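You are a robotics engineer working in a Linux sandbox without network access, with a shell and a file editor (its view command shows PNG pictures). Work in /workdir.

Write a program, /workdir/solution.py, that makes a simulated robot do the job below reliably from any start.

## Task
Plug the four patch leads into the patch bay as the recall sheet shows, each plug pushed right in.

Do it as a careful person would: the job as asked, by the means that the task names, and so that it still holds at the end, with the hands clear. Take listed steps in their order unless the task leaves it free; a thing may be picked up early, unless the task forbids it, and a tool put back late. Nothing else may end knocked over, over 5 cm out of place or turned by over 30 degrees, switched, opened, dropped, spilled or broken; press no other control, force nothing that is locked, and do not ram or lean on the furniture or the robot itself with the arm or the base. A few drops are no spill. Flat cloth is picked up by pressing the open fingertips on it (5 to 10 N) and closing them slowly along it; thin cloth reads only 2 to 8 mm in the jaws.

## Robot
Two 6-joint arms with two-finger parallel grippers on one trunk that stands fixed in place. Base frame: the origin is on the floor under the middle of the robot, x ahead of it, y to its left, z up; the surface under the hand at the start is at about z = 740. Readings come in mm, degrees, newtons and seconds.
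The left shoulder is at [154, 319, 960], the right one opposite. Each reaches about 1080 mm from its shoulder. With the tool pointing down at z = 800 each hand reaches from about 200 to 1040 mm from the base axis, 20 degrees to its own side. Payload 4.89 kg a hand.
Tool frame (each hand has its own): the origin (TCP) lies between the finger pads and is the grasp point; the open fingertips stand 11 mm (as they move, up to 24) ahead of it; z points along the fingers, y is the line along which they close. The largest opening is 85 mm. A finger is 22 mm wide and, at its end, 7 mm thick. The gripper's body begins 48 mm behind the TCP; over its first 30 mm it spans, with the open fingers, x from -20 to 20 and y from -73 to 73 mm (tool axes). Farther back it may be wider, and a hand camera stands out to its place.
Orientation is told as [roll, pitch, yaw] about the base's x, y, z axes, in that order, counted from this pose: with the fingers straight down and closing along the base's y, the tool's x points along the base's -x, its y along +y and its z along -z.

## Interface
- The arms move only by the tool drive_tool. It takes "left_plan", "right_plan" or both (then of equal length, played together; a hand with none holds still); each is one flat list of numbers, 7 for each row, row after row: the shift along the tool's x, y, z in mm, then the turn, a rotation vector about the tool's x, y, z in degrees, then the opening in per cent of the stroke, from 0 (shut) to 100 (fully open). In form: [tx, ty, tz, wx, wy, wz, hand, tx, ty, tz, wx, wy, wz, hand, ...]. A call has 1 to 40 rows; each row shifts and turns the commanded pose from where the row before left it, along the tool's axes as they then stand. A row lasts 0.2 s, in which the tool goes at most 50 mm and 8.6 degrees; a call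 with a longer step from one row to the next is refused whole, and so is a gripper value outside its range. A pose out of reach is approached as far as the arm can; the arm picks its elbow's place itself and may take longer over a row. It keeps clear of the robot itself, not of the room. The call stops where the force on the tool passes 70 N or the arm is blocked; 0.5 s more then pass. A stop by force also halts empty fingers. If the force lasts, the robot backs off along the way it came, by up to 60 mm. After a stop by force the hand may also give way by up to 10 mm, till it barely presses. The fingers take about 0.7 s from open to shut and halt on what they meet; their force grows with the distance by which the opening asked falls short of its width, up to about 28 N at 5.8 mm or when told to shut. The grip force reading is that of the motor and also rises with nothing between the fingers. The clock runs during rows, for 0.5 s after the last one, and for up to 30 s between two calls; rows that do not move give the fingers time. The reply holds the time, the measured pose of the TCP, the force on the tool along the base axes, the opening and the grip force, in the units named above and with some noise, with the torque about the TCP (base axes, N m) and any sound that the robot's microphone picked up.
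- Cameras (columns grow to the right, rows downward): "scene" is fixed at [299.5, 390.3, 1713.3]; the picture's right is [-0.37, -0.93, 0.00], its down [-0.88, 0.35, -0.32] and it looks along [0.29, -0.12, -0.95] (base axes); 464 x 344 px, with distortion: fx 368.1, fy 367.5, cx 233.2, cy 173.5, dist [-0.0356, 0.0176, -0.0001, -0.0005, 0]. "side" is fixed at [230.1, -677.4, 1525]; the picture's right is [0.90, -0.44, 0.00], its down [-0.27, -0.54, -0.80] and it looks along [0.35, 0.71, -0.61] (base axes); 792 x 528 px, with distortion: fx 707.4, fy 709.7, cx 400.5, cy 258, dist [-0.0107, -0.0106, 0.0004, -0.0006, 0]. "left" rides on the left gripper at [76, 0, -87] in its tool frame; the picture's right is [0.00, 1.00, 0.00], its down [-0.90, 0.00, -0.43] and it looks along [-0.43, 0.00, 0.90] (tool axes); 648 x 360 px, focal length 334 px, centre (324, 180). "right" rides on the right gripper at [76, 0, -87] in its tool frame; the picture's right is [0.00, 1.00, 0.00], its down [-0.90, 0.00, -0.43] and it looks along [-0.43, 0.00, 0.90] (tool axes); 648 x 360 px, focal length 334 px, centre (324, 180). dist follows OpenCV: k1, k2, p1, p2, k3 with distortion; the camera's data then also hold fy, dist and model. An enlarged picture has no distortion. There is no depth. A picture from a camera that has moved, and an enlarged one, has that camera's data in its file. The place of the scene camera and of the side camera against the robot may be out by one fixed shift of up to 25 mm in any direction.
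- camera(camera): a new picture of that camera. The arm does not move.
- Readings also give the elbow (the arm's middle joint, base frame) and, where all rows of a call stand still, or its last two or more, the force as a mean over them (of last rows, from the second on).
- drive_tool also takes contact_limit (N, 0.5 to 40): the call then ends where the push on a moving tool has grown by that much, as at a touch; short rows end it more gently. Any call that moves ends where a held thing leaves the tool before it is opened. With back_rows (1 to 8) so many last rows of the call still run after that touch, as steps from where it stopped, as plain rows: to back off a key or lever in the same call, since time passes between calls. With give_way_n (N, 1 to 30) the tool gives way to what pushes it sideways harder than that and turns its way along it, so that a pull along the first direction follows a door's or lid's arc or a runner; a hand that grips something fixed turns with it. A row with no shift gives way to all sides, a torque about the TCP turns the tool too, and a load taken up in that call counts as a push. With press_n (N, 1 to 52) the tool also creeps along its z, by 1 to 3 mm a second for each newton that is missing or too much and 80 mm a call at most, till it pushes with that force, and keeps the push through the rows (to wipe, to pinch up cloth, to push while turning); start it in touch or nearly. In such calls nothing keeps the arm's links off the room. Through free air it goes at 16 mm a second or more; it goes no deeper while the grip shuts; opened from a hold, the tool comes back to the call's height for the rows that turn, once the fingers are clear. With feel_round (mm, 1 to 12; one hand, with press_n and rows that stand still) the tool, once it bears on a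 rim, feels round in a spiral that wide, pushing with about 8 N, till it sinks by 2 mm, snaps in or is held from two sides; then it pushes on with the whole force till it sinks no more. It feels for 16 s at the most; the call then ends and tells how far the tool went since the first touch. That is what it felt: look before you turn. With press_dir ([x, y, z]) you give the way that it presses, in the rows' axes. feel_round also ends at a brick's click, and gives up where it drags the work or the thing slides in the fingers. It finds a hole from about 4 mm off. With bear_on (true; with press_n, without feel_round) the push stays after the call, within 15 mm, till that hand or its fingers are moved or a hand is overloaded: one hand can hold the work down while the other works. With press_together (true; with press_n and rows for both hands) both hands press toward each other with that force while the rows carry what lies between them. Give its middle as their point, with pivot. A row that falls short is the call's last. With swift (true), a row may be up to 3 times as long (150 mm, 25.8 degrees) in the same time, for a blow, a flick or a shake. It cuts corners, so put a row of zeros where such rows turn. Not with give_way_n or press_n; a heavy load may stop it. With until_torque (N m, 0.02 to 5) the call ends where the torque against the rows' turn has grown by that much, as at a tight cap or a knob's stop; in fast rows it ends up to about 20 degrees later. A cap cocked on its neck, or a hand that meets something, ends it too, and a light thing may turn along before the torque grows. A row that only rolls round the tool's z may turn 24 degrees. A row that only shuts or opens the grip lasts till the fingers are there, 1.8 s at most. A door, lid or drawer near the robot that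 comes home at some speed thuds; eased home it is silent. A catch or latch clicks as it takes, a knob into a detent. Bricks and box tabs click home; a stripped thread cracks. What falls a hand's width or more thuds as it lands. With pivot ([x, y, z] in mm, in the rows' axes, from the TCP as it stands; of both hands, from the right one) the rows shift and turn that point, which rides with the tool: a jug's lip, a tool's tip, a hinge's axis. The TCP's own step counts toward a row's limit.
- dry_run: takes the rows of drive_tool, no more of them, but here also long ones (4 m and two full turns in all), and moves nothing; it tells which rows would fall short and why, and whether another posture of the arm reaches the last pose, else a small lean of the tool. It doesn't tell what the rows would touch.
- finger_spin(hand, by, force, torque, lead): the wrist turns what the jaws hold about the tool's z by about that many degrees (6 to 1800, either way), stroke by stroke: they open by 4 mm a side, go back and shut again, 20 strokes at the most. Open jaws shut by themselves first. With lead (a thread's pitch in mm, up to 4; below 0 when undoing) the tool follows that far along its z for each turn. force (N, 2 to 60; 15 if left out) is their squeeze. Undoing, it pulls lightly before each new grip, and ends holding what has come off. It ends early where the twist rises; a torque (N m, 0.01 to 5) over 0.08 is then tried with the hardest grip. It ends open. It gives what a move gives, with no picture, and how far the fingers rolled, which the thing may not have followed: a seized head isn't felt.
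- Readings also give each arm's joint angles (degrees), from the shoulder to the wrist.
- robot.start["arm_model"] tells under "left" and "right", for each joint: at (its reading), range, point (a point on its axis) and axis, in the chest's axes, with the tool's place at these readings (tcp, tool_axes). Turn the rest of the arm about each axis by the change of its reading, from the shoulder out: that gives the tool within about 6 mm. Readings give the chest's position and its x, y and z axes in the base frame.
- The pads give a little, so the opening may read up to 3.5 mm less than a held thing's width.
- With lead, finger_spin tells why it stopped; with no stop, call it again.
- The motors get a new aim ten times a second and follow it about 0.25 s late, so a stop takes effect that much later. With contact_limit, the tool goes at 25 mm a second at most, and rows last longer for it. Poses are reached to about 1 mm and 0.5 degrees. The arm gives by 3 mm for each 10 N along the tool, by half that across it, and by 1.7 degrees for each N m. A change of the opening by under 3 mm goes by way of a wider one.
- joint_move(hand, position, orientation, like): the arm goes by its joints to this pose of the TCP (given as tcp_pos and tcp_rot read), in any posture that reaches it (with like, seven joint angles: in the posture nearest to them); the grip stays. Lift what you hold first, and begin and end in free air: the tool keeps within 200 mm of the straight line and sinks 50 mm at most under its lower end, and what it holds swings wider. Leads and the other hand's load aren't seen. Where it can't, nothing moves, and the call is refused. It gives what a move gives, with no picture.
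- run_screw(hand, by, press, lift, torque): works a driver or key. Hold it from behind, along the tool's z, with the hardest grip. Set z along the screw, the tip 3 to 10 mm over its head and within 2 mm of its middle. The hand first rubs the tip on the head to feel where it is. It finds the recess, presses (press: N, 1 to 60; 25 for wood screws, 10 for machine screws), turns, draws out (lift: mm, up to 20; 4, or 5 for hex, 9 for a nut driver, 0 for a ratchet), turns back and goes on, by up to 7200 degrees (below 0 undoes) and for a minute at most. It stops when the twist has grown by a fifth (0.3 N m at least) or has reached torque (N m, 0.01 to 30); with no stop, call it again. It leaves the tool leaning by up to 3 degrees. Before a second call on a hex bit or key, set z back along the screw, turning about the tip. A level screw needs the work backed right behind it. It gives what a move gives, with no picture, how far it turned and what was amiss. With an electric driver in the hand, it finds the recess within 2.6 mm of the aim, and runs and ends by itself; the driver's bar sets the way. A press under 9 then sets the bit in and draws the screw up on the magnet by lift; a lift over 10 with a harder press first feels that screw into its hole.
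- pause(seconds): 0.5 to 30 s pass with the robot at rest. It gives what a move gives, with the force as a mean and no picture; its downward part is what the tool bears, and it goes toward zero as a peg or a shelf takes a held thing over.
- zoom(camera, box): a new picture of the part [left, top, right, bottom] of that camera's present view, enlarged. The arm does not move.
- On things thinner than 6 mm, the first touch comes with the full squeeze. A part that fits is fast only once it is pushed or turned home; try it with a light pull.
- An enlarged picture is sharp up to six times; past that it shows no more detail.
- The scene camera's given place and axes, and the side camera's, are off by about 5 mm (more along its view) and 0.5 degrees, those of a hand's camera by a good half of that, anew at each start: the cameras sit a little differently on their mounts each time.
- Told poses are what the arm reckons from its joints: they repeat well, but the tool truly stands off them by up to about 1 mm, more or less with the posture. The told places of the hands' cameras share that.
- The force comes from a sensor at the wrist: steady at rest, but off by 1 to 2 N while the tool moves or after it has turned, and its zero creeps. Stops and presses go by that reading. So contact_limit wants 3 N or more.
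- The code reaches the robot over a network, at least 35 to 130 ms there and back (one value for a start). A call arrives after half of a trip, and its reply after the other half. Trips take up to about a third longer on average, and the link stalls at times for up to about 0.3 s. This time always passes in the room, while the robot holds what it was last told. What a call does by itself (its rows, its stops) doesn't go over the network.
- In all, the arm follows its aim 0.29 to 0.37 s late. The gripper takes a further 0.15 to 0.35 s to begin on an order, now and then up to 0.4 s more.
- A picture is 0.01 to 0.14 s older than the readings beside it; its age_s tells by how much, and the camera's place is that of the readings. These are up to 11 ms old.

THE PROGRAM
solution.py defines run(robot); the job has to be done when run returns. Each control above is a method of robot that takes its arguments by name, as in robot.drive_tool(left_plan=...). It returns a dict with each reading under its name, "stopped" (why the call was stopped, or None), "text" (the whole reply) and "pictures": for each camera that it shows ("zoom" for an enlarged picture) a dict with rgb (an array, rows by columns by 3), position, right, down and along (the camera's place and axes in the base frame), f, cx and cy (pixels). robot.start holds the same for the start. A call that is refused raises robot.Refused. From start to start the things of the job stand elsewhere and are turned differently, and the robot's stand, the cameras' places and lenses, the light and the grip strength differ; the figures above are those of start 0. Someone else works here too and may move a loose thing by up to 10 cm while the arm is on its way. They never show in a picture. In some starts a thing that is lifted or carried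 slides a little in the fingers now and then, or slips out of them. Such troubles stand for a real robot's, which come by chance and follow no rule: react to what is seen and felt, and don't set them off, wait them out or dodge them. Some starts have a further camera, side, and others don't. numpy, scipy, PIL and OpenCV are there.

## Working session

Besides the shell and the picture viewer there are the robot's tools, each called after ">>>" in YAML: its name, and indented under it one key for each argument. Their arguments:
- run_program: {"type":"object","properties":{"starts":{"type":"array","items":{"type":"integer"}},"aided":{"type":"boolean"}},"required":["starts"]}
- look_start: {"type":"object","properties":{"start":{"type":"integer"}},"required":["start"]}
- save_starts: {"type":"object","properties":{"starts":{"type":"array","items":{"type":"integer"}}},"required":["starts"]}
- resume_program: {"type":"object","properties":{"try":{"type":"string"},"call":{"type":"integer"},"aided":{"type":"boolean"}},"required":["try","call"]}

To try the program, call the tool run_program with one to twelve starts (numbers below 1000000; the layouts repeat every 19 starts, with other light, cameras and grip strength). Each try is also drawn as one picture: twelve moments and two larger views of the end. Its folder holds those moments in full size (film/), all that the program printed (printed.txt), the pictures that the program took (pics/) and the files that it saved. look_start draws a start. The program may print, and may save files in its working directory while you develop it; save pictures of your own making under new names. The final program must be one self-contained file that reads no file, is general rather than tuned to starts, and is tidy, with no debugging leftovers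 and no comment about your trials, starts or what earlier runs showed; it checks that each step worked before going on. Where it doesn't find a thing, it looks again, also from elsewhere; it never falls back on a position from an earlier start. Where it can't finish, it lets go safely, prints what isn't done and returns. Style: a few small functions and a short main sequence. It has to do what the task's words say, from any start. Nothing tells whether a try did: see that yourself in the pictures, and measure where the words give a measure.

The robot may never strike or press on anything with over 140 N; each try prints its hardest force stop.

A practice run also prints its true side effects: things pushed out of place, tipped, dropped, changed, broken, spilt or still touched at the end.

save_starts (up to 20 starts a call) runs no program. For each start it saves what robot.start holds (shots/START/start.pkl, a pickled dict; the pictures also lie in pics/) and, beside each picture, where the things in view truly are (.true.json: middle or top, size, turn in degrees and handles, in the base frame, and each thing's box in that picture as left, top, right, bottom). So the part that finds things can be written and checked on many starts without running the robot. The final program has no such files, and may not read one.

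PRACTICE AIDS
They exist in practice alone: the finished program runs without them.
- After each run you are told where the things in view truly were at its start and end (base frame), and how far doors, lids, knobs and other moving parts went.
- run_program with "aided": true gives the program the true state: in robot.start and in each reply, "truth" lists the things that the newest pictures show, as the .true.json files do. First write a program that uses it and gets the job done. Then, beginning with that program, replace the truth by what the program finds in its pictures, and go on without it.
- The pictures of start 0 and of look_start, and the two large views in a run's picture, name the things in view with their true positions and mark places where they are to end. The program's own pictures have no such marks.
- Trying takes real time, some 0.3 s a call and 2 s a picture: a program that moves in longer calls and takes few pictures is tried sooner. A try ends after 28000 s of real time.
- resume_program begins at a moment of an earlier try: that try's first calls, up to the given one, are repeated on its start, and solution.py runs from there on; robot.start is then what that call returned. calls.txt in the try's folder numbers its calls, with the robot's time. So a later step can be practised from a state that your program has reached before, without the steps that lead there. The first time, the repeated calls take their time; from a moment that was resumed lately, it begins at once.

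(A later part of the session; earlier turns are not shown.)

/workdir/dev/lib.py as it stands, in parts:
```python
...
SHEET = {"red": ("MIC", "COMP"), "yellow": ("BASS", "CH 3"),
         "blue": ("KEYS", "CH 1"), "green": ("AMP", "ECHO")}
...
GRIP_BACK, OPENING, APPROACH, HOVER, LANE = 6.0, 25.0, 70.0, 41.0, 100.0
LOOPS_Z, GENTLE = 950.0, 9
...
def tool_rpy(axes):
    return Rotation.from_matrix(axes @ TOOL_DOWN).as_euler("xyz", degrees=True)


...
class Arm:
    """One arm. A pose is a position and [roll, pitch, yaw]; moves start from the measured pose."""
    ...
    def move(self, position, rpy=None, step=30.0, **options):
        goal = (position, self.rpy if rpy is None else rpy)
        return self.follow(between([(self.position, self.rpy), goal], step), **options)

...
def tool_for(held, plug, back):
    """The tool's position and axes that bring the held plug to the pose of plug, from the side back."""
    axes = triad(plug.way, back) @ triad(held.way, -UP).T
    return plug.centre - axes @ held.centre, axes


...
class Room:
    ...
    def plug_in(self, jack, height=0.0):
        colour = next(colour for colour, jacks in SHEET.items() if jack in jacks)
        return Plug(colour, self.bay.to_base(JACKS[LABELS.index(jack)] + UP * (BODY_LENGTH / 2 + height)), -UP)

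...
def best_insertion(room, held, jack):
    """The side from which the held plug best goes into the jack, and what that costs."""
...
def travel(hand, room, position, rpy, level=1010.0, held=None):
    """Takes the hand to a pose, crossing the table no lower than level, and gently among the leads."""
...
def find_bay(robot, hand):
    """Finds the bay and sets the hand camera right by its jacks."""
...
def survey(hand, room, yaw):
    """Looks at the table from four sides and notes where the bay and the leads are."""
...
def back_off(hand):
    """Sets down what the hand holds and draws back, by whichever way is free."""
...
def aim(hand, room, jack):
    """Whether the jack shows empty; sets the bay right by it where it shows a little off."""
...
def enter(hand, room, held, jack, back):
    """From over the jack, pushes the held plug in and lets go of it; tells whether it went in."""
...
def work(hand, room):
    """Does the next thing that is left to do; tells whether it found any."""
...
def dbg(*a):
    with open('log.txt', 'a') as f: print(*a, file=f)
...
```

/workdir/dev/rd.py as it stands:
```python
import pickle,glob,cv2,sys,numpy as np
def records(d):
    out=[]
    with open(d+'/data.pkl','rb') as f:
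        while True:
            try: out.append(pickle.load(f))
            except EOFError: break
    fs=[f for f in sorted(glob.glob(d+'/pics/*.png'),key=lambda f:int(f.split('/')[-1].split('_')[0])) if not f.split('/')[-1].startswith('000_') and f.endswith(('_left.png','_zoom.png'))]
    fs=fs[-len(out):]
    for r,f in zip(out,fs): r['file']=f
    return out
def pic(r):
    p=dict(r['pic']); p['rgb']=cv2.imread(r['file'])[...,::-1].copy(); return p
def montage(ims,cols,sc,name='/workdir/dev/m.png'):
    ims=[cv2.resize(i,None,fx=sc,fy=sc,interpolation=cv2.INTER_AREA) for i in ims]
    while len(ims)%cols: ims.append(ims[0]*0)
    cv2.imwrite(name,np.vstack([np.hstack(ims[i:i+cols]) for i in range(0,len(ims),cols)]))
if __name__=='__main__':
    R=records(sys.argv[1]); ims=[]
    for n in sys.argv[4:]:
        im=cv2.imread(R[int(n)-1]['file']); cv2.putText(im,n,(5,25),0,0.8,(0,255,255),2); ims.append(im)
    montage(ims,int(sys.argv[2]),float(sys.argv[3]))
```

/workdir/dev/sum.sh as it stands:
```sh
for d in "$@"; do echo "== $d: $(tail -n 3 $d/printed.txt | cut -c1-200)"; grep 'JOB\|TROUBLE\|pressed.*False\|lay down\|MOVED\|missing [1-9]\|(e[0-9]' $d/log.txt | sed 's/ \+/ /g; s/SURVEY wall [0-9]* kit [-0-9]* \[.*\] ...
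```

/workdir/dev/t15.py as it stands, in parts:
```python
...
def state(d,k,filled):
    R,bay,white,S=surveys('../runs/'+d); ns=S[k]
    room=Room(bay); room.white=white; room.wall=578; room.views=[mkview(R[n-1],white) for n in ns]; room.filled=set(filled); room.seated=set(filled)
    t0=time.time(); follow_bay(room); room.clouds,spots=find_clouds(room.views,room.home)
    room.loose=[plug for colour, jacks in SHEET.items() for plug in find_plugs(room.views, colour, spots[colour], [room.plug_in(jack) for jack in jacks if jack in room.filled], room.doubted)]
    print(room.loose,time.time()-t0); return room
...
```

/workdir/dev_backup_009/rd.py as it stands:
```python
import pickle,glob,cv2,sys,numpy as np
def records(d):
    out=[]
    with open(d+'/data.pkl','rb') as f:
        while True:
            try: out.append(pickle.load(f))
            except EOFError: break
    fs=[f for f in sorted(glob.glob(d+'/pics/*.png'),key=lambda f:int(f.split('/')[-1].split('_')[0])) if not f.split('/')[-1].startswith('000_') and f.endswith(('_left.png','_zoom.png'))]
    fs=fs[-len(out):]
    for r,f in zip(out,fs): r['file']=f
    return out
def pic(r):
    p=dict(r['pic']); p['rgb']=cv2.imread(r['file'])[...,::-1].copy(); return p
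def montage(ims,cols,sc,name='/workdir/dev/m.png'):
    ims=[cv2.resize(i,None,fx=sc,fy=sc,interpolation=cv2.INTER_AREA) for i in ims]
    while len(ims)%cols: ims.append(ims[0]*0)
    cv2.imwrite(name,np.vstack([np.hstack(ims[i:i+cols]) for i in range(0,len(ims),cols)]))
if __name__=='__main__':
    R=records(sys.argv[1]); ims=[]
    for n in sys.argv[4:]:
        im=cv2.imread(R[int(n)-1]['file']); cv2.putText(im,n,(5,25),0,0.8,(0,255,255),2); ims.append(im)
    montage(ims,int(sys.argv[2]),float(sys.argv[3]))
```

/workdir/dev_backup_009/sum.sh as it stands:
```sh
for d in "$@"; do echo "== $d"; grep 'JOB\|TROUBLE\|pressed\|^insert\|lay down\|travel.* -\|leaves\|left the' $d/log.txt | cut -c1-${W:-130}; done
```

>>> run_program:
  starts: [13,0,1]
  aided: true

```text
start 13: the program ran to its end; ended at 1188 s after 436 calls; force stops 0; side effects: pb green lead a on the floor; pb green lead b on the floor; picture: runs/010_start13/film.png
truly, at the start (base frame, mm): red patch lead middle [908.0, 314.0, 744.0]; red plug middle [795.0, 289.0, 747.0], turned -115.0 degrees; red plug middle [795.0, 337.0, 747.0], turned -130.0 degrees; yellow patch lead middle [834.0, 513.0, 744.0]; yellow plug middle [728.0, 467.0, 747.0], turned -106.0 degrees; yellow plug middle [718.0, 514.0, 747.0], turned 116.0 degrees; blue patch lead middle [707.0, 180.0, 744.0]; blue plug middle [728.0, 67.0, 747.0], turned -129.0 degrees; blue plug middle [680.0, 68.0, 747.0], turned -176.0 degrees; green patch lead middle [653.0, 90.0, 744.0]; green plug middle [660.0, -28.0, 747.0], turned -23.0 degrees; green plug middle [615.0, -13.0, 747.0], turned -59.0 degrees; thumb nut middle [625.0, -100.0, 747.0], turned 90.0 degrees; knob middle [625.0, -155.0, 748.0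], turned -90.0 degrees; slider cap middle [690.0, -100.0, 747.0], turned -90.0 degrees; thumb nut middle [690.0, -155.0, 747.0], turned 90.0 degrees
truly, at the end (base frame, mm): red patch lead middle [870.0, 259.0, 794.0]; red plug middle [854.0, 214.0, 796.0], turned -14.0 degrees; red plug middle [744.0, 239.0, 747.0], turned -91.0 degrees; yellow patch lead middle [767.0, 152.0, 791.0]; yellow plug middle [863.0, 178.0, 796.0], turned -17.0 degrees; yellow plug middle [646.0, 143.0, 747.0], turned 145.0 degrees; blue patch lead middle [889.0, 99.0, 853.0]; blue plug middle [830.0, 131.0, 796.0], turned 10.0 degrees; blue plug middle [872.0, 142.0, 796.0], turned -4.0 degrees; green patch lead middle [429.0, 128.0, 5.0]; green plug middle [524.0, 182.0, 7.0], turned 150.0 degrees; green plug middle [498.0, 222.0, 7.0], turned 144.0 degrees; patch bay middle [851.0, 136.0, 766.0], turned -75.0 degrees
Not done: no plug is home in AMP, CH 3, COMP, ECHO

start 0: the program ran to its end; ended at 1218 s after 436 calls; force stops 0; side effects: none; picture: runs/010_start0/film.png
truly, at the start (base frame, mm): red patch lead middle [734.0, 390.0, 744.0]; red plug middle [623.0, 363.0, 748.0], turned -152.0 degrees; red plug middle [619.0, 410.0, 747.0], turned 114.0 degrees; yellow patch lead middle [792.0, 533.0, 744.0]; yellow plug middle [694.0, 473.0, 747.0], turned -98.0 degrees; yellow plug middle [677.0, 518.0, 747.0], turned 124.0 degrees; blue patch lead middle [584.0, 335.0, 744.0]; blue plug middle [596.0, 221.0, 747.0], turned -119.0 degrees; blue plug middle [548.0, 226.0, 747.0], turned 156.0 degrees; green patch lead middle [537.0, 201.0, 744.0]; green plug middle [528.0, 85.0, 747.0], turned -67.0 degrees; green plug middle [482.0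, 99.0, 747.0], turned -105.0 degrees; slider cap middle [540.0, -50.0, 747.0], turned -90.0 degrees; thumb nut middle [475.0, -50.0, 747.0], turned 90.0 degrees; oscillator module middle [670.0, -50.0, 763.0], turned -90.0 degrees; thumb nut middle [540.0, -105.0, 747.0], turned 90.0 degrees
truly, at the end (base frame, mm): red patch lead middle [742.0, 397.0, 744.0]; red plug middle [649.0, 323.0, 747.0], turned -82.0 degrees; red plug middle [620.0, 409.0, 747.0], turned -109.0 degrees; yellow patch lead middle [792.0, 533.0, 744.0]; yellow plug middle [694.0, 473.0, 747.0], turned -98.0 degrees; yellow plug middle [677.0, 518.0, 747.0], turned 124.0 degrees; blue patch lead middle [676.0, 220.0, 798.0]; blue plug middle [615.0, 101.0, 747.0], turned 155.0 degrees; blue plug middle [739.0, 202.0, 796.0], turned 14.0 degrees; green patch lead middle [537.0, 201.0, 744.0]; green plug middle [528.0, 85.0, 747.0], turned -48.0 degrees; green plug middle [482.0, 99.0, 747.0], turned -88.0 degrees; thumb nut middle [475.0, -50.0, 747.0], turned 90.0 degrees; slider cap middle [540.0, -50.0, 747.0], turned -90.0 degrees; knob middle [475.0, -105.0, 748.0], turned -90.0 degrees; thumb nut middle [540.0, -105.0, 747.0], turned 90.0 degrees
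Not done: no plug is home in CH 1, AMP, BASS, CH 3, MIC, COMP, ECHO

start 1: the program ran to its end; ended at 676 s after 283 calls; force stops 0; side effects: none; picture: runs/010_start1/film.png
truly, at the start (base frame, mm): red patch lead middle [680.0, 480.0, 744.0]; red plug middle [596.0, 402.0, 747.0], turned -84.0 degrees; red plug middle [571.0, 443.0, 747.0], turned -107.0 degrees; yellow patch lead middle [750.0, 571.0, 744.0]; yellow plug middle [640.0, 537.0, 747.0], turned -112.0 degrees; yellow plug middle [636.0, 585.0, 747.0], turned 110.0 degrees; blue patch lead middle [591.0, 255.0, 744.0]; blue plug middle [639.0, 150.0, 747.0], turned -147.0 degrees; blue plug middle [593.0, 139.0, 747.0], turned -8.0 degrees; green patch lead middle [527.0, 209.0, 744.0]; green plug middle [539.0, 94.0, 747.0], turned -19.0 degrees; green plug middle [492.0, 100.0, 747.0], turned -20.0 degrees; thumb nut middle [525.0, 0.0, 747.0], turned 90.0 degrees; slider cap middle [590.0, 0.0, 747.0], turned -90.0 degrees; knob middle [525.0, -55.0, 748.0], turned -90.0 degrees; thumb nut middle [590.0, -55.0, 747.0], turned 90.0 degrees
truly, at the end (base frame, mm): red patch lead middle [762.0, 288.0, 904.0]; red plug middle [782.0, 305.0, 796.0], turned -8.0 degrees; red plug middle [737.0, 270.0, 796.0], turned -37.0 degrees; yellow patch lead middle [847.0, 305.0, 819.0]; yellow plug middle [781.0, 268.0, 796.0], turned -48.0 degrees; yellow plug middle [761.0, 367.0, 748.0], turned -109.0 degrees; blue patch lead middle [764.0, 238.0, 906.0]; blue plug middle [779.0, 231.0, 796.0], turned -2.0 degrees; blue plug middle [735.0, 233.0, 796.0], turned -5.0 degrees; green patch lead middle [760.0, 232.0, 903.0]; green plug middle [777.0, 157.0, 796.0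], turned 1.0 degrees; green plug middle [738.0, 307.0, 796.0], turned -19.0 degrees; patch bay middle [757.0, 232.0, 766.0], turned -92.0 degrees; power board middle [585.0, -265.0, 747.0], turned -88.0 degrees
Not done: no plug is home in CH 3
```

```bash
cd /workdir; sh dev/sum.sh runs/010_start13 runs/010_start0 runs/010_start1
```

```text
== runs/010_start13: Not done: no plug is home in AMP, CH 3, COMP, ECHO
JOB KEYS <blue [679.4 80.1 747. ] [ -2. -100. 0.] q0.99> (45, 0, 0, 6.3) True False 0.8
TROUBLE the hand was stopped on its way
  seen r98 r97 y97 b98 b94 g75 missing 2
JOB KEYS <blue [725.1 104.8 761.2] [-53. -72. -44.] q0.98> (45, 0, 45, 8.5) True False 0.9
pressed [-2.5 0. 9.7] False
  seen r98 r97 y97 b92(e8) g84(e99) g83 missing 1
JOB push home KEYS [-96.6 -25.9 -0. ] 0.0
  seen r98 r97 y96 b91(e8) g84(e99) g83 missing 1
JOB CH 1 <blue [752.8 102.6 769.5] [-96. 21. -18.] q0.91> (35, 15, 0, 8.5) True False 1.2
TROUBLE no entry
lay down at <blue [676. 196.7 747. ] [-71. 71. 0.] q1.00>
  seen r98 r98 y91 b98 g78(e99) missing 2
JOB CH 1 <blue [768.1 141.4 768.1] [-66. 48. -57.] q0.98> (45, 0, -25, 8.5) True False 0.8
  seen r98 r97 y96 g86(e99) missing 2
JOB BASS <yellow [741.3 470.2 747. ] [-98. -19. -0.] q0.96> (-30, 30, 0, 6.3) False False 7.8
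lay down at <yellow [676. 376.7 747. ] [-100. 0. 0.] q1.00>
  seen r98 r98 y98(e8) g85(e99) missing 2
JOB BASS <yellow [673.8 377.7 747. ] [-100. -2. -0.] q0.98> (45, 0, 0, 6.3) True False 1.2
  seen r98 y96 g73(e99) missing 2
JOB AMP <green [1021.2 271.7 778.7] [ 43. 70. -57.] q0.73> (45, 0, 100, 14.0) False True 8.3
TROUBLE the plug didn't come up with the fingers
  seen r98 y92 missing 3
JOB MIC <red [808.4 289.2 747. ] [-100. -3. 0.] q0.98> (210, -30, 0, 6.3) False False 9.2
lay down at <red [706. 166.7 747. ] [-71. -71. 0.] q1.00>
TROUBLE the hand was stopped on its way
  seen r93 y99 missing 3
JOB MIC <red [769.6 199.9 747. ] [ 29. -96. -0.] q0.93> (45, 0, 8, 14.0) False True 7.4
lay down at <red [646. 226.7 747. ] [-71. -71. 0.] q1.00>
  seen r100 r99 y87 missing 2
JOB MIC <red [726.2 235.2 747. ] [ 93. -36. 0.] q1.00> (45, 0, 0, 6.3) True False 0.9
TROUBLE no entry
lay down at <red [646. 316.7 747. ] [-71. 71. 0.] q1.00>
  seen r100 r98 y99 missing 2
JOB MIC <red [656.1 313.3 747. ] [-64. 77. -0.] q1.00> (45, 0, 0, 6.3) True False 1.0
  seen r98 y99 missing 2
JOB COMP <red [748.6 209.5 747. ] [-78. -62. -0.] q0.98> (-30, -30, 0, 6.3) False False 7.2
lay down at <red [676. 256.7 747. ] [-100. 0. 0.] q1.00>
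  seen r98 y99 missing 2
JOB COMP <red [771.3 242. 747. ] [-100. 6. 0.] q0.98> (35, 0, 0, 14.0) False True 8.6
TROUBLE the plug didn't come up with the fingers
  seen r97 y99 g85(e99) missing 1
JOB COMP <red [766.3 241.9 747. ] [-99. 10. -0.] q0.97> (45, 0, 25, 14.0) False True 9.0
lay down at <red [676. 256.7 747. ] [-100. 0. 0.] q1.00>
  seen r98 y100 g80(e99) missing 1
JOB COMP <red [743.8 227.2 747. ] [-100. -10. 0.] q0.98> (-30, 0, 0, 6.3) False False 6.4
lay down at <red [676. 256.7 747. ] [-100. 0. 0.] q1.00>
  seen r97 y99 g83(e99) missing 1
JOB COMP <red [772.9 241.8 747. ] [-100. 5. 0.] q0.97> (45, 0, 0, 14.0) False True 8.8
TROUBLE the plug didn't come up with the fingers
  seen r92 y99 missing 2
JOB COMP <red [771.9 241.3 747. ] [-100. 4. 0.] q0.92> (45, 0, 0, 14.0) False True 8.8
TROUBLE the plug didn't come up with the fingers
  seen r96 y100 missing 2
JOB COMP <red [771.8 241.1 747. ] [-100. 4. 0.] q0.96> (155, 0, 8, 14.0) False True 9.3
TROUBLE the plug didn't come up with the fingers
  seen r96 y99 missing 2
JOB COMP <red [761.4 239.2 747. ] [-100. 7. -0.] q0.96> (-30, -30, 0, 6.3) False False 7.5
TROUBLE the plug didn't come up with the fingers
== runs/010_start0: Not done: no plug is home in CH 1, AMP, BASS, CH 3, MIC, COMP, ECHO
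  seen r97 r95 y94(e6) y94 b99 b98 g100 g100 missing 0
JOB KEYS <blue [549.7 236.6 747. ] [-11. -99. -0.] q0.99> (45, 0, 0, 6.3) True False 1.0
  seen r97 r75 y93(e6) y93(e7) b99 g100 g100 missing 0
JOB CH 1 <blue [623.8 203.7 750. ] [-17. -97. -15.] q0.99> (210, -30, 8, 8.5) False False 6.6
lay down at <blue [572.3 77.4 747. ] [ -0. -100. 0.] q1.00>
JOB CH 1 <blue [626.5 112.7 747. ] [-37. -93. -0.] q0.99> (210, 0, 0, 6.3) False False 6.2
lay down at <blue [572.3 77.4 747. ] [ -0. -100. 0.] q1.00>
  seen r97 r96 y94(e6) y93 b98 g100 g100 missing 0
JOB CH 1 <blue [623. 112.3 747. ] [-39. -92. 0.] q0.98> (210, 0, 0, 6.3) False False 6.2
lay down at <blue [572.3 77.4 747. ] [ -0. -100. 0.] q1.00>
  seen r97 r96 y93(e7) y90(e7) b98 g100 g100 missing 0
JOB CH 1 <blue [621.8 112.2 747. ] [-40. -92. 0.] q0.98> (210, 0, 0, 6.3) False False 6.2
lay down at <blue [572.3 77.4 747. ] [ -0. -100. 0.] q1.00>
  seen r97 r96 y93 y91(e7) b99 g100 g100 missing 0
JOB CH 1 <blue [624.7 110.7 747. ] [-37. -93. -0.] q0.99> (210, 0, 0, 6.3) False False 6.2
lay down at <blue [572.3 77.4 747. ] [ -0. -100. 0.] q1.00>
  seen r97 r95 y90(e7) y87(e7) b98 g100 g100 missing 0
JOB CH 1 <blue [620.1 110.6 747. ] [-41. -91. -0.] q0.98> (210, 0, 0, 6.3) False False 6.2
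lay down at <blue [572.3 77.4 747. ] [ -0. -100. 0.] q1.00>
  seen r97 r97 y93(e6) y93(e6) b98 g100 g100 missing 0
JOB CH 1 <blue [622.1 111.3 747. ] [-40. -92. 0.] q0.98> (210, 0, 0, 6.3) False False 6.2
lay down at <blue [572.3 77.4 747. ] [ -0. -100. 0.] q1.00>
  seen r97 r97 y93(e7) y89(e7) b98 g100 g100 missing 0
JOB CH 1 <blue [624.6 110.8 747. ] [-38. -93. -0.] q0.98> (210, 0, 0, 6.3) False False 6.2
lay down at <blue [572.3 77.4 747. ] [ -0. -100. 0.] q1.00>
  seen r96 r95 y93 y92(e6) b98 g100 g100 missing 0
JOB CH 1 <blue [620. 112.5 747. ] [-40. -91. -0.] q0.98> (210, 0, 0, 6.3) False False 6.2
lay down at <blue [572.3 77.4 747. ] [ -0. -100. 0.] q1.00>
  seen r98 r97 y94 y93(e6) b98 g100 g100 missing 0
JOB CH 1 <blue [622.6 110.5 747. ] [-39. -92. 0.] q0.98> (210, 0, 0, 6.3) False False 6.2
lay down at <blue [572.3 77.4 747. ] [ -0. -100. 0.] q1.00>
  seen r97 r97 y94(e6) y93 b99 g100 g100 missing 0
JOB CH 1 <blue [620.3 112.4 747. ] [-41. -91. 0.] q0.99> (210, 0, 0, 6.3) False False 6.2
lay down at <blue [572.3 77.4 747. ] [ -0. -100. 0.] q1.00>
  seen r97 r96 y92(e7) y88(e7) b98 g100 g100 missing 0
JOB CH 1 <blue [627.6 111.3 747. ] [-35. -94. -0.] q0.98> (210, 0, 0, 6.3) False False 6.2
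lay down at <blue [572.3 77.4 747. ] [ -0. -100. 0.] q1.00>
  seen r98 r97 y92(e7) y91(e7) b98 g100 g100 missing 0
JOB CH 1 <blue [619.7 110.4 747. ] [-41. -91. -0.] q0.98> (210, 0, 0, 6.3) False False 6.2
lay down at <blue [572.3 77.4 747. ] [ -0. -100. 0.] q1.00>
  seen r97 r96 y94(e7) y93(e6) b97 g100 g100 missing 0
JOB CH 1 <blue [619.3 110.1 747. ] [-42. -91. -0.] q0.97> (210, 0, 0, 6.3) False False 6.2
lay down at <blue [572.3 77.4 747. ] [ -0. -100. 0.] q1.00>
  seen r98 r96 y93(e6) y92(e6) b98 g100 g100 missing 0
JOB CH 1 <blue [625.7 110.5 747. ] [-35. -94. -0.] q0.98> (210, 0, 0, 6.3) False False 6.2
lay down at <blue [572.3 77.4 747. ] [ -0. -100. 0.] q1.00>
  seen r97 r96 y93 y91(e7) b98 g100 g100 missing 0
JOB CH 1 <blue [624.1 110.8 747. ] [-37. -93. 0.] q0.98> (210, 0, 0, 6.3) False False 6.2
lay down at <blue [572.3 77.4 747. ] [ -0. -100. 0.] q1.00>
  seen r96 r96 y92(e7) y92 b97 g100 g100 missing 0
JOB CH 1 <blue [622.3 111.6 747. ] [-40. -92. 0.] q0.97> (210, 0, 0, 6.3) False False 6.2
lay down at <blue [572.3 77.4 747. ] [ -0. -100. 0.] q1.00>
  seen r97 r97 y91(e7) y89(e7) b98 g100 g100 missing 0
JOB CH 1 <blue [624.6 110.3 747. ] [-37. -93. 0.] q0.98> (210, 0, 0, 6.3) False False 6.2
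lay down at <blue [572.3 77.4 747. ] [ -0. -100. 0.] q1.00>
  seen r98 r96 y93 y93(e7) b98 g100 g100 missing 0
JOB CH 1 <blue [621.1 111.3 747. ] [-40. -92. -0.] q0.98> (210, 0, 0, 6.3) False False 6.2
lay down at <blue [572.3 77.4 747. ] [ -0. -100. 0.] q1.00>
== runs/010_start1: Not done: no plug is home in CH 3
  seen r99 r99 y91 y89 b97 b97 g100 missing 1
JOB KEYS <blue [636.7 160.8 747. ] [ 23. -97. -0.] q0.97> (45, 0, 0, 6.3) True False 0.8
  seen r99 r98 y94 y92 b99 g100 missing 1
JOB CH 1 <blue [688.6 263.1 773.8] [-50. -47. -73.] q0.99> (55, 0, 45, 8.5) True False 0.8
  seen r99 r98 y90 y88 g100 missing 1
JOB AMP <green [540.3 104.5 747. ] [-12. -99. 0.] q1.00> (45, 0, 0, 6.3) True False 0.8
JOB BASS <yellow [651.5 536.9 747. ] [-100. -5. -0.] q0.93> (45, -30, 0, 6.3) True False 2.2
JOB CH 3 <yellow [770.5 361.3 751.2] [-89. 41. -21.] q0.90> (55, 0, -45, 14.0) False True 9.0
TROUBLE the plug didn't come up with the fingers
JOB MIC <red [603.9 406.2 747. ] [-89. -46. -0.] q0.99> (45, 0, 0, 6.3) True False 0.8
  seen r99 y88(e7) g100 missing 0
JOB CH 3 <yellow [771.3 359.7 754.7] [-89. 34. -31.] q0.88> (35, -30, 45, 4.0) False False 11.3
TROUBLE the plug isn't where it was seen
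  seen r98 g100 missing 1
JOB COMP <red [749. 373.6 768. ] [-80. -5. -60.] q0.98> (45, 0, 8, 8.5) True False 0.8
  seen g100 missing 1
JOB ECHO <green [680.2 200.8 770.1] [-66. -39. -64.] q1.00> (45, 0, 25, 8.5) True False 0.5
  seen missing 1
  seen missing 1
  seen missing 1
```

```bash
cd /workdir; sed -n '/JOB KEYS/,/SURVEY/p' runs/010_start13/log.txt | head -24 | cut -c1-250; python3 dev/rd.py runs/010_start13 3 0.8 9 10 12 13 14 15
```

```text
JOB KEYS <blue [679.4  80.1 747. ] [  -2. -100.    0.] q0.99> (45, 0, 0, 6.3) True False 0.8
travel 0 85.0
   . 45.6 l [680.   94.7 966.7] [ 0.  45.  88.8] F [-2.5  2.5  1.1] w 24.8 0.0 []  
   . 51.9 l [679.9  95.2 834.9] [ 0.  45.  88.8] F [-0.3 -0.3 -0.1] w 24.8 0.0 ['contact_limit']  
   picture 9
close look <blue [679.4  80.1 747. ] [  -2. -100.    0.] q0.99> -> <blue [680.1  79.6 745.6] [  -3. -100.    1.] q1.00> 0.99474 true <blue [680.2  76.5 747. ] [  -3. -100.    0.] q1.00>
   . 55.6 l [680.   94.5 773.8] [ 0.1 45.  88.3] F [-0.4  0.5 -0.3] w 24.8 0.0 ['contact_limit']  
   . 57.2 l [680.7  94.7 765.6] [ 0.1 45.  88.8] F [0.6 0.1 0.5] w 24.8 0.1 ['contact_limit']  
   . 58.9 l [680.9  94.9 766.5] [ 0.  45.1 88.7] F [ 0.4 -0.1  3.3] w 13.6 22.8 []  
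   . 62.6 l [680.4  94.7 835.6] [ 0.1 45.  88.8] F [ 0.2  0.1 -1.7] w 13.6 23.2 ['contact_limit']  
insert KEYS back [-96.6 -25.9  -0. ] 0.0
travel 0 21.6
   . 66.5 l [737.3 107.5 858.2] [  0.  -20.6  34.2] F [ 2.7 -0.2 -0.3] w 14.0 22.9 ['contact_limit'] stopped in row 15 (left hand): the force on the tool changed by as much as was asked; the commanded pose now lies on the row's line, as far along as 
TROUBLE the hand was stopped on its way
   . 69.6 l [738.  107.7 804.1] [  0.  -20.5  34.2] F [-0.2 -0.1  0.2] w 14.0 23.1 ['contact_limit'] stopped in row 7 (left hand): the force on the tool changed by as much as was asked; the commanded pose now lies on the row's line, as far along as t
   . 71.2 l [738.1 107.7 804.4] [  0.  -20.5  34.2] F [-0.1  0.3  0.5] w 24.8 0.1 []  
   . 74.5 l [720.3  95.6 860.2] [  0.  -20.5  34.2] F [ 0.  -0.4 -0.3] w 24.8 0.1 ['contact_limit']  
travel 0 45.4
   . 78.7 l [720.3  95.8 935.3] [  0.  -20.5  34.2] F [-0.3 -0.2 -0.6] w 24.8 0.1 ['contact_limit']  
   . 81.8 l [ 585.   296.2 1084.4] [  0.3 -22.3 -29.9] F [-1.1 -3.5 -0.6] w 24.8 0.0 []  
   . 83.5 l [ 585.1  296.1 1084.4] [  0.3 -22.3 -29.9] F [-0.7 -3.6 -0.4] w 0.0 19.1 []  
   picture 10
travel 0 95.8
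   . 86.0 l [ 636.4   93.9 1137.8] [ 19.9   0.2 -30.2] F [ 0.7 -2.3  0.2] w 0.0 18.1 []  
```

View /workdir/dev/m.png

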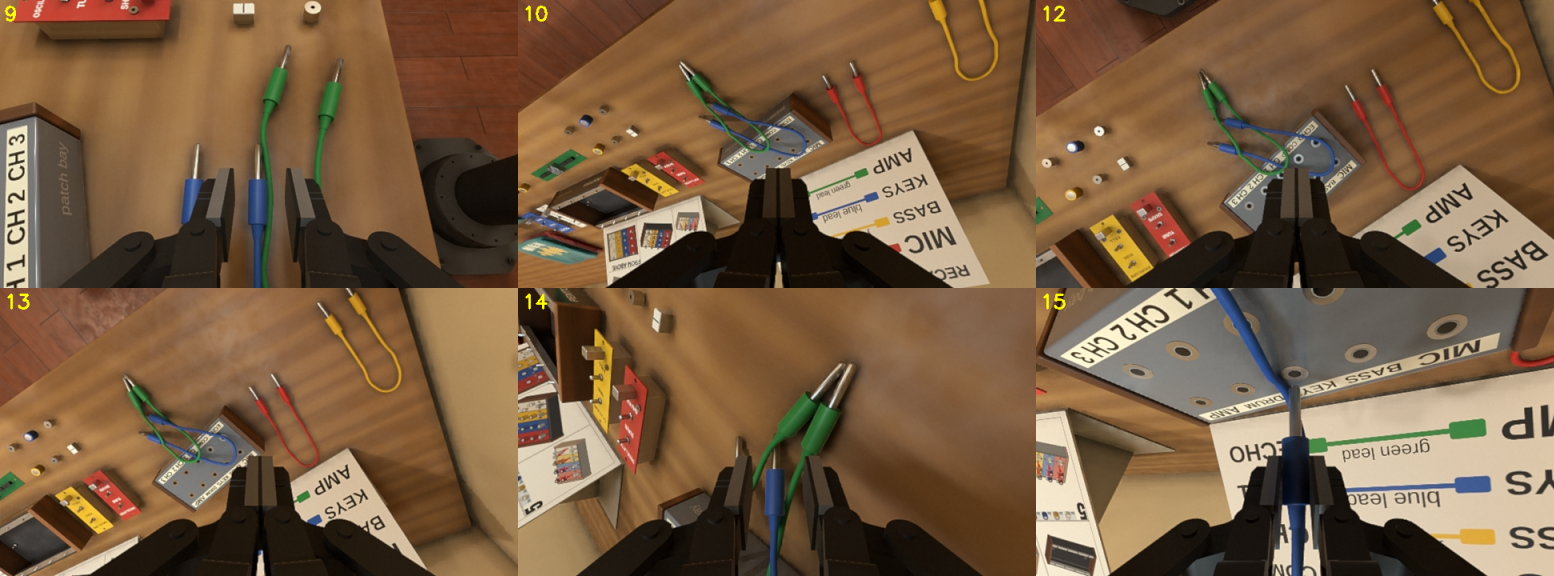

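```bash
cd /workdir; awk '/JOB KEYS/{n++} n==2' runs/010_start13/log.txt | sed -n '1,/SURVEY/p' | grep -v "^travel" | sed "s/'press_n', 'press_dir'/P/; s/'contact_limit'/C/; s/ \+/ /g" | cut -c1-200 | head -32; python3 dev/rd.py runs/010_start13 3 0.8 14 16 17 18 19 21
```

```text
JOB KEYS <blue [725.1 104.8 761.2] [-53. -72. -44.] q0.98> (45, 0, 45, 8.5) True False 0.9
 . 107.6 l [668.8 130.1 971.9] [-39.6 7.6 23.5] F [-2.5 -1.8 0.1] w 24.8 0.1 [] 
 . 114.7 l [667.5 130.2 822.7] [-39.9 7.8 23.1] F [-0.4 0.3 -0.2] w 24.8 0.0 [C] 
 picture 14
close look <blue [725.1 104.8 761.2] [-53. -72. -44.] q0.98> -> <blue [724.9 104.8 762.7] [-51. -72. -47.] q0.98> 0.97716033 true <blue [723.4 102.1 761.9] [-52. -72. -46.] q1.00>
 . 118.3 l [714.2 119. 785.1] [-38.7 6.1 25. ] F [ 0.2 -0.2 -0.3] w 24.8 0.0 [C] 
 . 119.7 l [720. 117.7 780. ] [-38.7 6.1 25. ] F [-0.3 0.5 0.4] w 24.8 0.0 [C] 
 . 121.4 l [719.9 117.6 780.1] [-38.8 6.2 25.1] F [-0.2 0.2 0.7] w 14.0 22.8 [] 
 . 125.1 l [690.1 123.3 842.5] [-38.7 6.1 25. ] F [ 0.3 -0.6 -0.2] w 14.0 22.7 [C] 
insert KEYS back [-96.6 25.9 -0. ] 0.36
 . 130.1 l [759.5 171.7 862.4] [ -0.3 -45.1 -14.9] F [ 1.9 -0.6 -1.7] w 14.0 22.2 [C] 
 . 135.0 l [857.2 146.7 861.8] [ -0.3 -45.1 -14.9] F [-0.5 0.6 0.3] w 14.0 22.7 [C] 
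 picture 15
aim [-0.3 0.1 0. ] 7
 picture 16
in hand: expected <blue [-0.7 0. 22.2] [71. 0. 71.] q1.00> seen <blue [ 2.8 0. 21.2] [71. 0. 71.] q2.50>
 . 136.7 l [859.6 146. 854.9] [ 0.4 -45.1 -15.4] F [ 0.4 -0.1 -0.1] w 14.0 22.8 [C] 
 . 140.5 l [857.5 146.1 834.9] [ -0.2 -46.7 -15.2] F [-1.5 -0.1 -0.1] w 14.0 22.5 [P, 'feel_round'] stopped in row 5 (left hand): it sank and bears again, or is held from two sides; the commanded pose
 . 142.2 l [857.6 146. 834.9] [ -0.1 -46.6 -15.2] F [-3. 0.8 2. ] w 14.0 22.3 [P] 
 . 143.5 l [857.5 146. 835.2] [ -0.1 -46.5 -15.3] F [-2.6 0.7 -2.2] w 14.0 22.5 [C] stopped in row 4 (left hand): the force on the tool changed by as much as was asked; the commanded pose now lies on 
 . 146.2 l [857.1 145.8 832.5] [ 0. -47.6 -15.4] F [-7.4 2.6 16.6] w 14.0 23.7 [P] 
pressed [-2.5 0. 9.7] False
 . 148.6 l [856.8 145.9 832.5] [ 0. -47.9 -15.4] F [ 0. 0.3 -0.4] w 24.8 0.1 [] 
 . 153.9 l [782. 167.1 897.3] [ -0.5 -46.5 -15. ] F [-0.1 -0.4 -0.3] w 24.8 0.0 [C] 
 picture 17
standing blue 10.5 0.92
 . 156.8 l [782.2 167. 934.2] [ -0.5 -46.5 -15. ] F [0.2 0.8 0.6] w 24.8 0.2 [C] 
 . 159.5 l [ 586.1 296.7 1086.2] [ 0. -22.1 -30.1] F [ 0. -0.6 0.8] w 24.8 0.0 [] 
 . 161.3 l [ 586.2 296.7 1086.1] [ 0. -22. -30.1] F [-0.1 -0.8 0.9] w 0.0 18.9 [] 
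 picture 18
 . 163.6 l [ 637.1 94. 1137. ] [ 20.2 -0.1 -29.9] F [ 0.9 -0.9 1.3] w 0.0 19.0 [] 
 picture 19
```

View /workdir/dev/m.png

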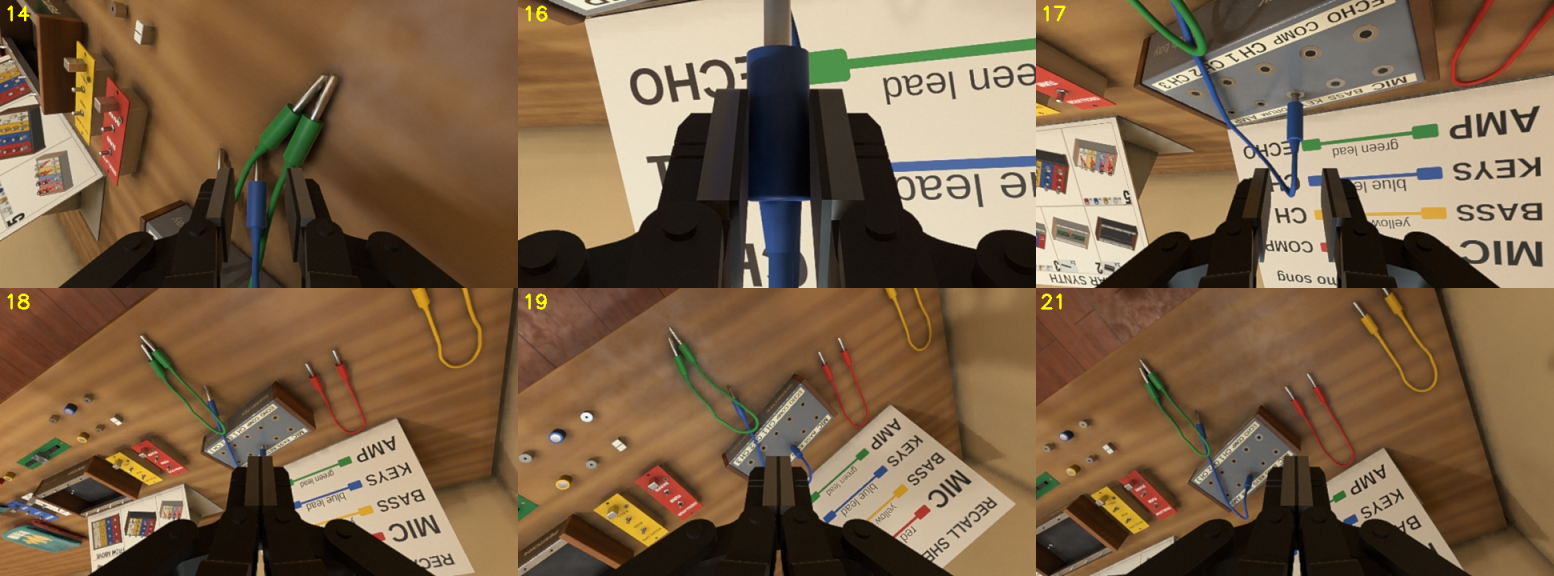

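```bash
cd /workdir; grep -B9 "TROUBLE no entry" runs/010_start13/log.txt | grep -v "^travel" | sed "s/'press_n', 'press_dir'/P/; s/'contact_limit'/C/; s/ \+/ /g; s/the commanded pose.*//" | cut -c1-170; python3 - <<'E'
import re
for d,keys in (('010_start13',['JOB COMP']),('010_start0',['JOB CH 1']),('010_start1',['JOB CH 3'])):
    n=0;out=[]
    for l in open(f'/workdir/runs/{d}/log.txt'):
        if l.startswith('   picture'): n=int(l.split()[1])
        if l.startswith(keys[0]) or 'no entry' in l: out.append((l[:9],n))
    print(d,out[:6])
E
```

```text
 . 241.2 l [761. 102.8 797.2] [-2.8 24.8 1.4] F [0.2 0.5 0.2] w 32.0 0.0 [C] 
 . 242.7 l [763.7 101.7 787.9] [-3. 24.3 1.3] F [-0.4 -0.7 0.2] w 32.0 0.0 [C] 
 . 244.2 l [763.7 101.6 788. ] [-3. 24.3 0.8] F [ 0.1 -0.7 0.2] w 14.0 22.7 [] 
 . 248.0 l [757.2 104.2 857.6] [-3. 24.3 0.8] F [ 0.7 0.5 -1.2] w 14.0 22.8 [C] 
insert CH 1 back [-96.6 -25.9 -0. ] 0.0
 . 251.4 l [716.2 100.1 860.5] [ -0.2 -55. 15.5] F [ 1.3 2. -1.4] w 14.0 22.6 [C] 
 . 256.3 l [813.2 126.4 860.8] [ -0.4 -55.1 15.4] F [-0.4 -0.3 -0.8] w 14.0 22.4 [C] 
 picture 29
TROUBLE no entry
--
 . 686.3 l [711.9 240.5 773.4] [ 0.5 45. 159.8] F [ 0. 0.1 -0.6] w 24.8 0.1 [C] 
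 . 687.7 l [712. 240.5 766.3] [ -0.2 45. 158.8] F [0. 0.2 0.3] w 24.8 0.1 [C] 
 . 689.2 l [711.9 240.5 766.2] [ -0.2 45. 158.8] F [0.1 0. 0.1] w 13.6 23.0 [] 
 . 692.9 l [712.2 240. 835.9] [ -0.2 45. 158.8] F [ 0. 0.2 -0.9] w 13.6 22.3 [C] 
insert MIC back [-99.6 8.7 -0. ] 0.24
 . 699.5 l [735. 224.4 861.4] [ 0. -45.1 -5.1] F [ 2.7 -3.7 -1.1] w 13.6 22.6 [C] 
 . 704.4 l [834.7 215.1 862.4] [ 0. -45.1 -5.1] F [-0.1 -0.6 -0.1] w 13.6 22.9 [C] 
 picture 69
TROUBLE no entry
010_start13 [('TROUBLE n', 29), ('TROUBLE n', 69), ('JOB COMP ', 81), ('JOB COMP ', 86), ('JOB COMP ', 90), ('JOB COMP ', 94)]
010_start0 [('JOB CH 1 ', 16), ('JOB CH 1 ', 21), ('JOB CH 1 ', 26), ('JOB CH 1 ', 31), ('JOB CH 1 ', 36), ('JOB CH 1 ', 41)]
010_start1 [('JOB CH 3 ', 40), ('JOB CH 3 ', 52)]
```

```bash
cd /workdir/dev; python3 - <<'E'
from rd import *
ims=[]
for d,ns in (('010_start13',[29,69,78,81]),('010_start0',[13,16,18,21]),('010_start1',[37,40,5,8])):
    R=records('../runs/'+d)
    for n in ns:
        im=cv2.imread(R[n-1]['file']); cv2.putText(im,f'{d[4:]} {n}',(5,25),0,0.8,(0,255,255),2); ims.append(im)
montage(ims,4,0.62)
E
```

```text
(no output)
```

View /workdir/dev/m.png

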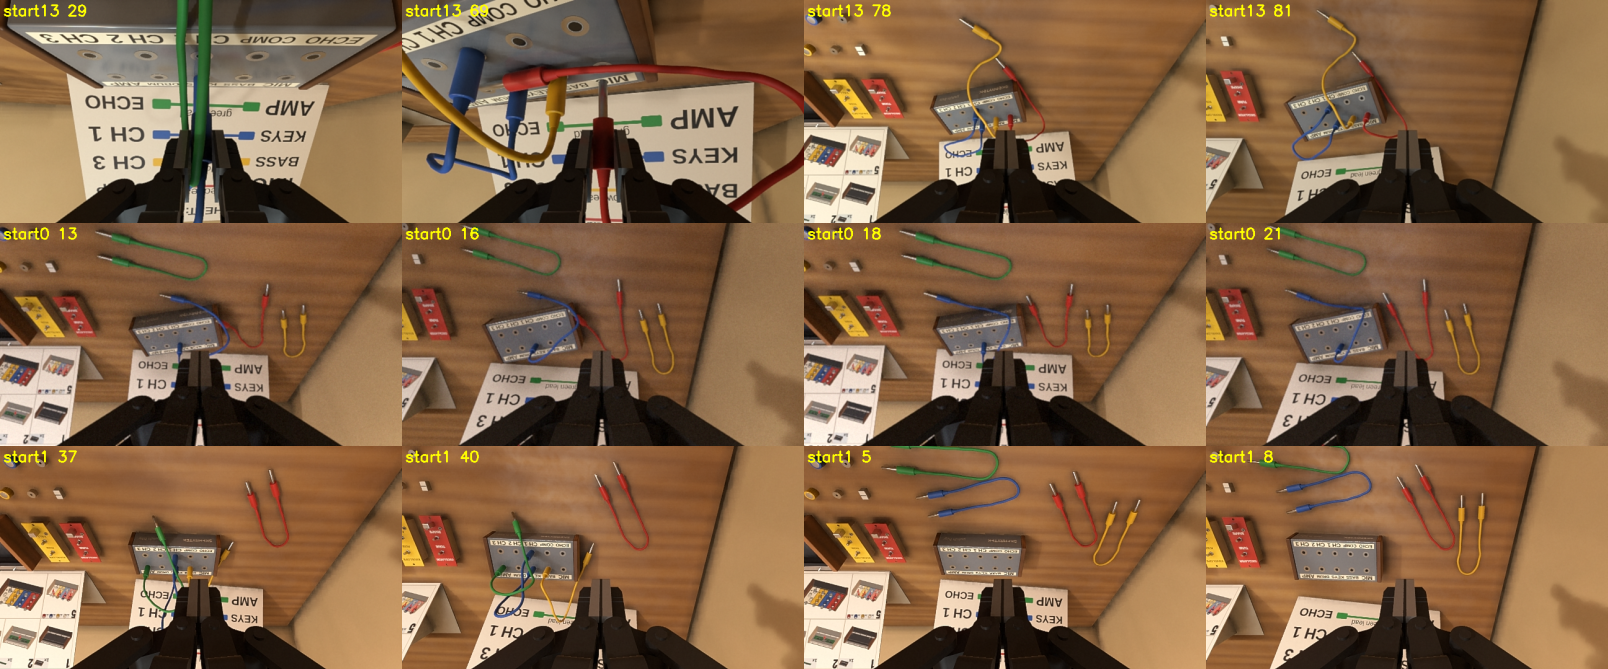

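```bash
cd /workdir/dev; cat > exp1.py <<'E'

def dbg_scene(hand, room, colour, jack, tag, shot=False):
    tr = []
    for cam in ('scene', 'side'):
        try:
            r = hand.robot.zoom(camera=cam, box=[330, 130, 690, 370]) if cam == 'side' and shot else hand.robot.camera(camera=cam)
        except hand.robot.Refused: continue
        tr += r.get('truth', [])
    P = []
    for t in tr:
        if t['name'] == colour + ' plug' and np.linalg.norm(np.array(t['centre']) - hand.position) > 50 and not P:
            P.append((np.array(t['centre']) - [*room.plug_in(jack).centre[:2], 740], t['tilt']))
    L = [t for t in tr if t['name'] == colour + ' patch lead'][:1]
    dbg('SCENE', tag, 'hand', hand.position - [*room.plug_in(jack).centre[:2], 740], 'B', P, 'top', [t.get('top_z') for t in L], 'F', hand.force)

def insert(hand, room, held, jack):
    back, cost = best_insertion(room, held, jack)
    position, axes = tool_for(held, room.plug_in(jack, HOVER), back)
    rpy = tool_rpy(axes)
    if not any(j in room.filled for j in SHEET[held.colour]):
        S = lambda tag, shot=False: dbg_scene(hand, room, held.colour, jack, tag, shot)
        hand.move([*hand.position[:2], 900], step=20.0); S('up900')
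        hand.move([*hand.position[:2], 1000], step=20.0); S('up1000', True)
        top = position + back * 200; top[2] = 1000
        hand.move(top, rpy, step=20.0); S('top', True)
        for z in (950, 900, position[2]):
            hand.move([*top[:2], z], rpy, step=15.0); S('down', z < 890)
        hand.move(position + back * 100, rpy, step=15.0); S('lane100')
    else:
        travel(hand, room, position + back * LANE, rpy, 845.0, held)
    hand.move(position, rpy, step=15.0, contact_limit=GENTLE)
    if aim(hand, room, jack) and enter(hand, room, held, jack, back):
        dbg_scene(hand, room, held.colour, jack, 'end', True)
        return True
    return False

def run(robot):
    hand = Arm(robot, "left")
    Arm(robot, "right").move([400, -380, 1120], [0, 0, 0])
    room = find_bay(robot, hand)
    for _ in range(6):
        try:
            survey(hand, room, 0)
            work(hand, room)
        except Trouble as trouble:
            dbg("TROUBLE", trouble)
            back_off(hand)
    survey(hand, room, 0)
E
cat lib.py exp1.py > ../solution.py; cat ../runs/010_start1/calls.txt | sed -n 1,3p | cut -c1-200; ls ../runs/010_start1/pics ../runs/010_start0/pics | grep -c side
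```

```text
1 4.4 s drive_tool
2 7.8 s drive_tool
3 11.1 s drive_tool
4
```

>>> run_program:
  starts: [1,0]
  aided: true

```text
start 1: the program ran to its end; ended at 489 s after 267 calls; force stops 0; side effects: none; picture: runs/011_start1/film.png
truly, at the start (base frame, mm): red patch lead middle [680.0, 480.0, 744.0]; red plug middle [596.0, 402.0, 747.0], turned -84.0 degrees; red plug middle [571.0, 443.0, 747.0], turned -107.0 degrees; yellow patch lead middle [750.0, 571.0, 744.0]; yellow plug middle [640.0, 537.0, 747.0], turned -112.0 degrees; yellow plug middle [636.0, 585.0, 747.0], turned 110.0 degrees; blue patch lead middle [591.0, 255.0, 744.0]; blue plug middle [639.0, 150.0, 747.0], turned -147.0 degrees; blue plug middle [593.0, 139.0, 747.0], turned -8.0 degrees; green patch lead middle [527.0, 209.0, 744.0]; green plug middle [539.0, 94.0, 747.0], turned -19.0 degrees; green plug middle [492.0, 100.0, 747.0], turned -20.0 degrees; thumb nut middle [525.0, 0.0, 747.0], turned 90.0 degrees; slider cap middle [590.0, 0.0, 747.0], turned -90.0 degrees; knob middle [525.0, -55.0, 748.0], turned -90.0 degrees; thumb nut middle [590.0, -55.0, 747.0], turned 90.0 degrees
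truly, at the end (base frame, mm): red patch lead middle [829.0, 351.0, 818.0]; red plug middle [782.0, 305.0, 796.0], turned -3.0 degrees; red plug middle [720.0, 353.0, 748.0], turned -76.0 degrees; yellow patch lead middle [756.0, 220.0, 895.0]; yellow plug middle [781.0, 268.0, 796.0], turned -26.0 degrees; yellow plug middle [733.0, 159.0, 796.0], turned -52.0 degrees; blue patch lead middle [793.0, 246.0, 892.0]; blue plug middle [779.0, 231.0, 796.0], turned -1.0 degrees; blue plug middle [736.0, 233.0, 796.0], turned -33.0 degrees; green patch lead middle [771.0, 216.0, 849.0]; green plug middle [777.0, 157.0, 796.0], turned -3.0 degrees; green plug middle [675.0, 169.0, 762.0], turned -34.0 degrees; power board middle [585.0, -265.0, 747.0], turned -88.0 degrees; patch bay middle [757.0, 232.0, 766.0], turned -92.0 degrees

start 0: the program ran to its end; ended at 466 s after 232 calls; force stops 0; side effects: none; picture: runs/011_start0/film.png
truly, at the start (base frame, mm): red patch lead middle [734.0, 390.0, 744.0]; red plug middle [623.0, 363.0, 748.0], turned -152.0 degrees; red plug middle [619.0, 410.0, 747.0], turned 114.0 degrees; yellow patch lead middle [792.0, 533.0, 744.0]; yellow plug middle [694.0, 473.0, 747.0], turned -98.0 degrees; yellow plug middle [677.0, 518.0, 747.0], turned 124.0 degrees; blue patch lead middle [584.0, 335.0, 744.0]; blue plug middle [596.0, 221.0, 747.0], turned -119.0 degrees; blue plug middle [548.0, 226.0, 747.0], turned 156.0 degrees; green patch lead middle [537.0, 201.0, 744.0]; green plug middle [528.0, 85.0, 747.0], turned -67.0 degrees; green plug middle [482.0, 99.0, 747.0], turned -105.0 degrees; slider cap middle [540.0, -50.0, 747.0], turned -90.0 degrees; thumb nut middle [475.0, -50.0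, 747.0], turned 90.0 degrees; oscillator module middle [670.0, -50.0, 763.0], turned -90.0 degrees; thumb nut middle [540.0, -105.0, 747.0], turned 90.0 degrees
truly, at the end (base frame, mm): red patch lead middle [734.0, 389.0, 744.0]; red plug middle [624.0, 347.0, 747.0], turned 107.0 degrees; red plug middle [619.0, 406.0, 747.0], turned 145.0 degrees; yellow patch lead middle [695.0, 287.0, 817.0]; yellow plug middle [732.0, 239.0, 796.0], turned -10.0 degrees; yellow plug middle [547.0, 290.0, 756.0], turned -93.0 degrees; blue patch lead middle [743.0, 184.0, 899.0]; blue plug middle [696.0, 193.0, 796.0], turned 45.0 degrees; blue plug middle [739.0, 202.0, 796.0], turned 12.0 degrees; green patch lead middle [808.0, 97.0, 820.0]; green plug middle [701.0, 70.0, 749.0], turned 87.0 degrees; green plug middle [754.0, 130.0, 796.0], turned 14.0 degrees; power board middle [535.0, -315.0, 747.0], turned -88.0 degrees; thumb nut middle [475.0, -160.0, 747.0], turned 90.0 degrees; patch bay middle [718.0, 198.0, 766.0], turned -78.0 degrees
```

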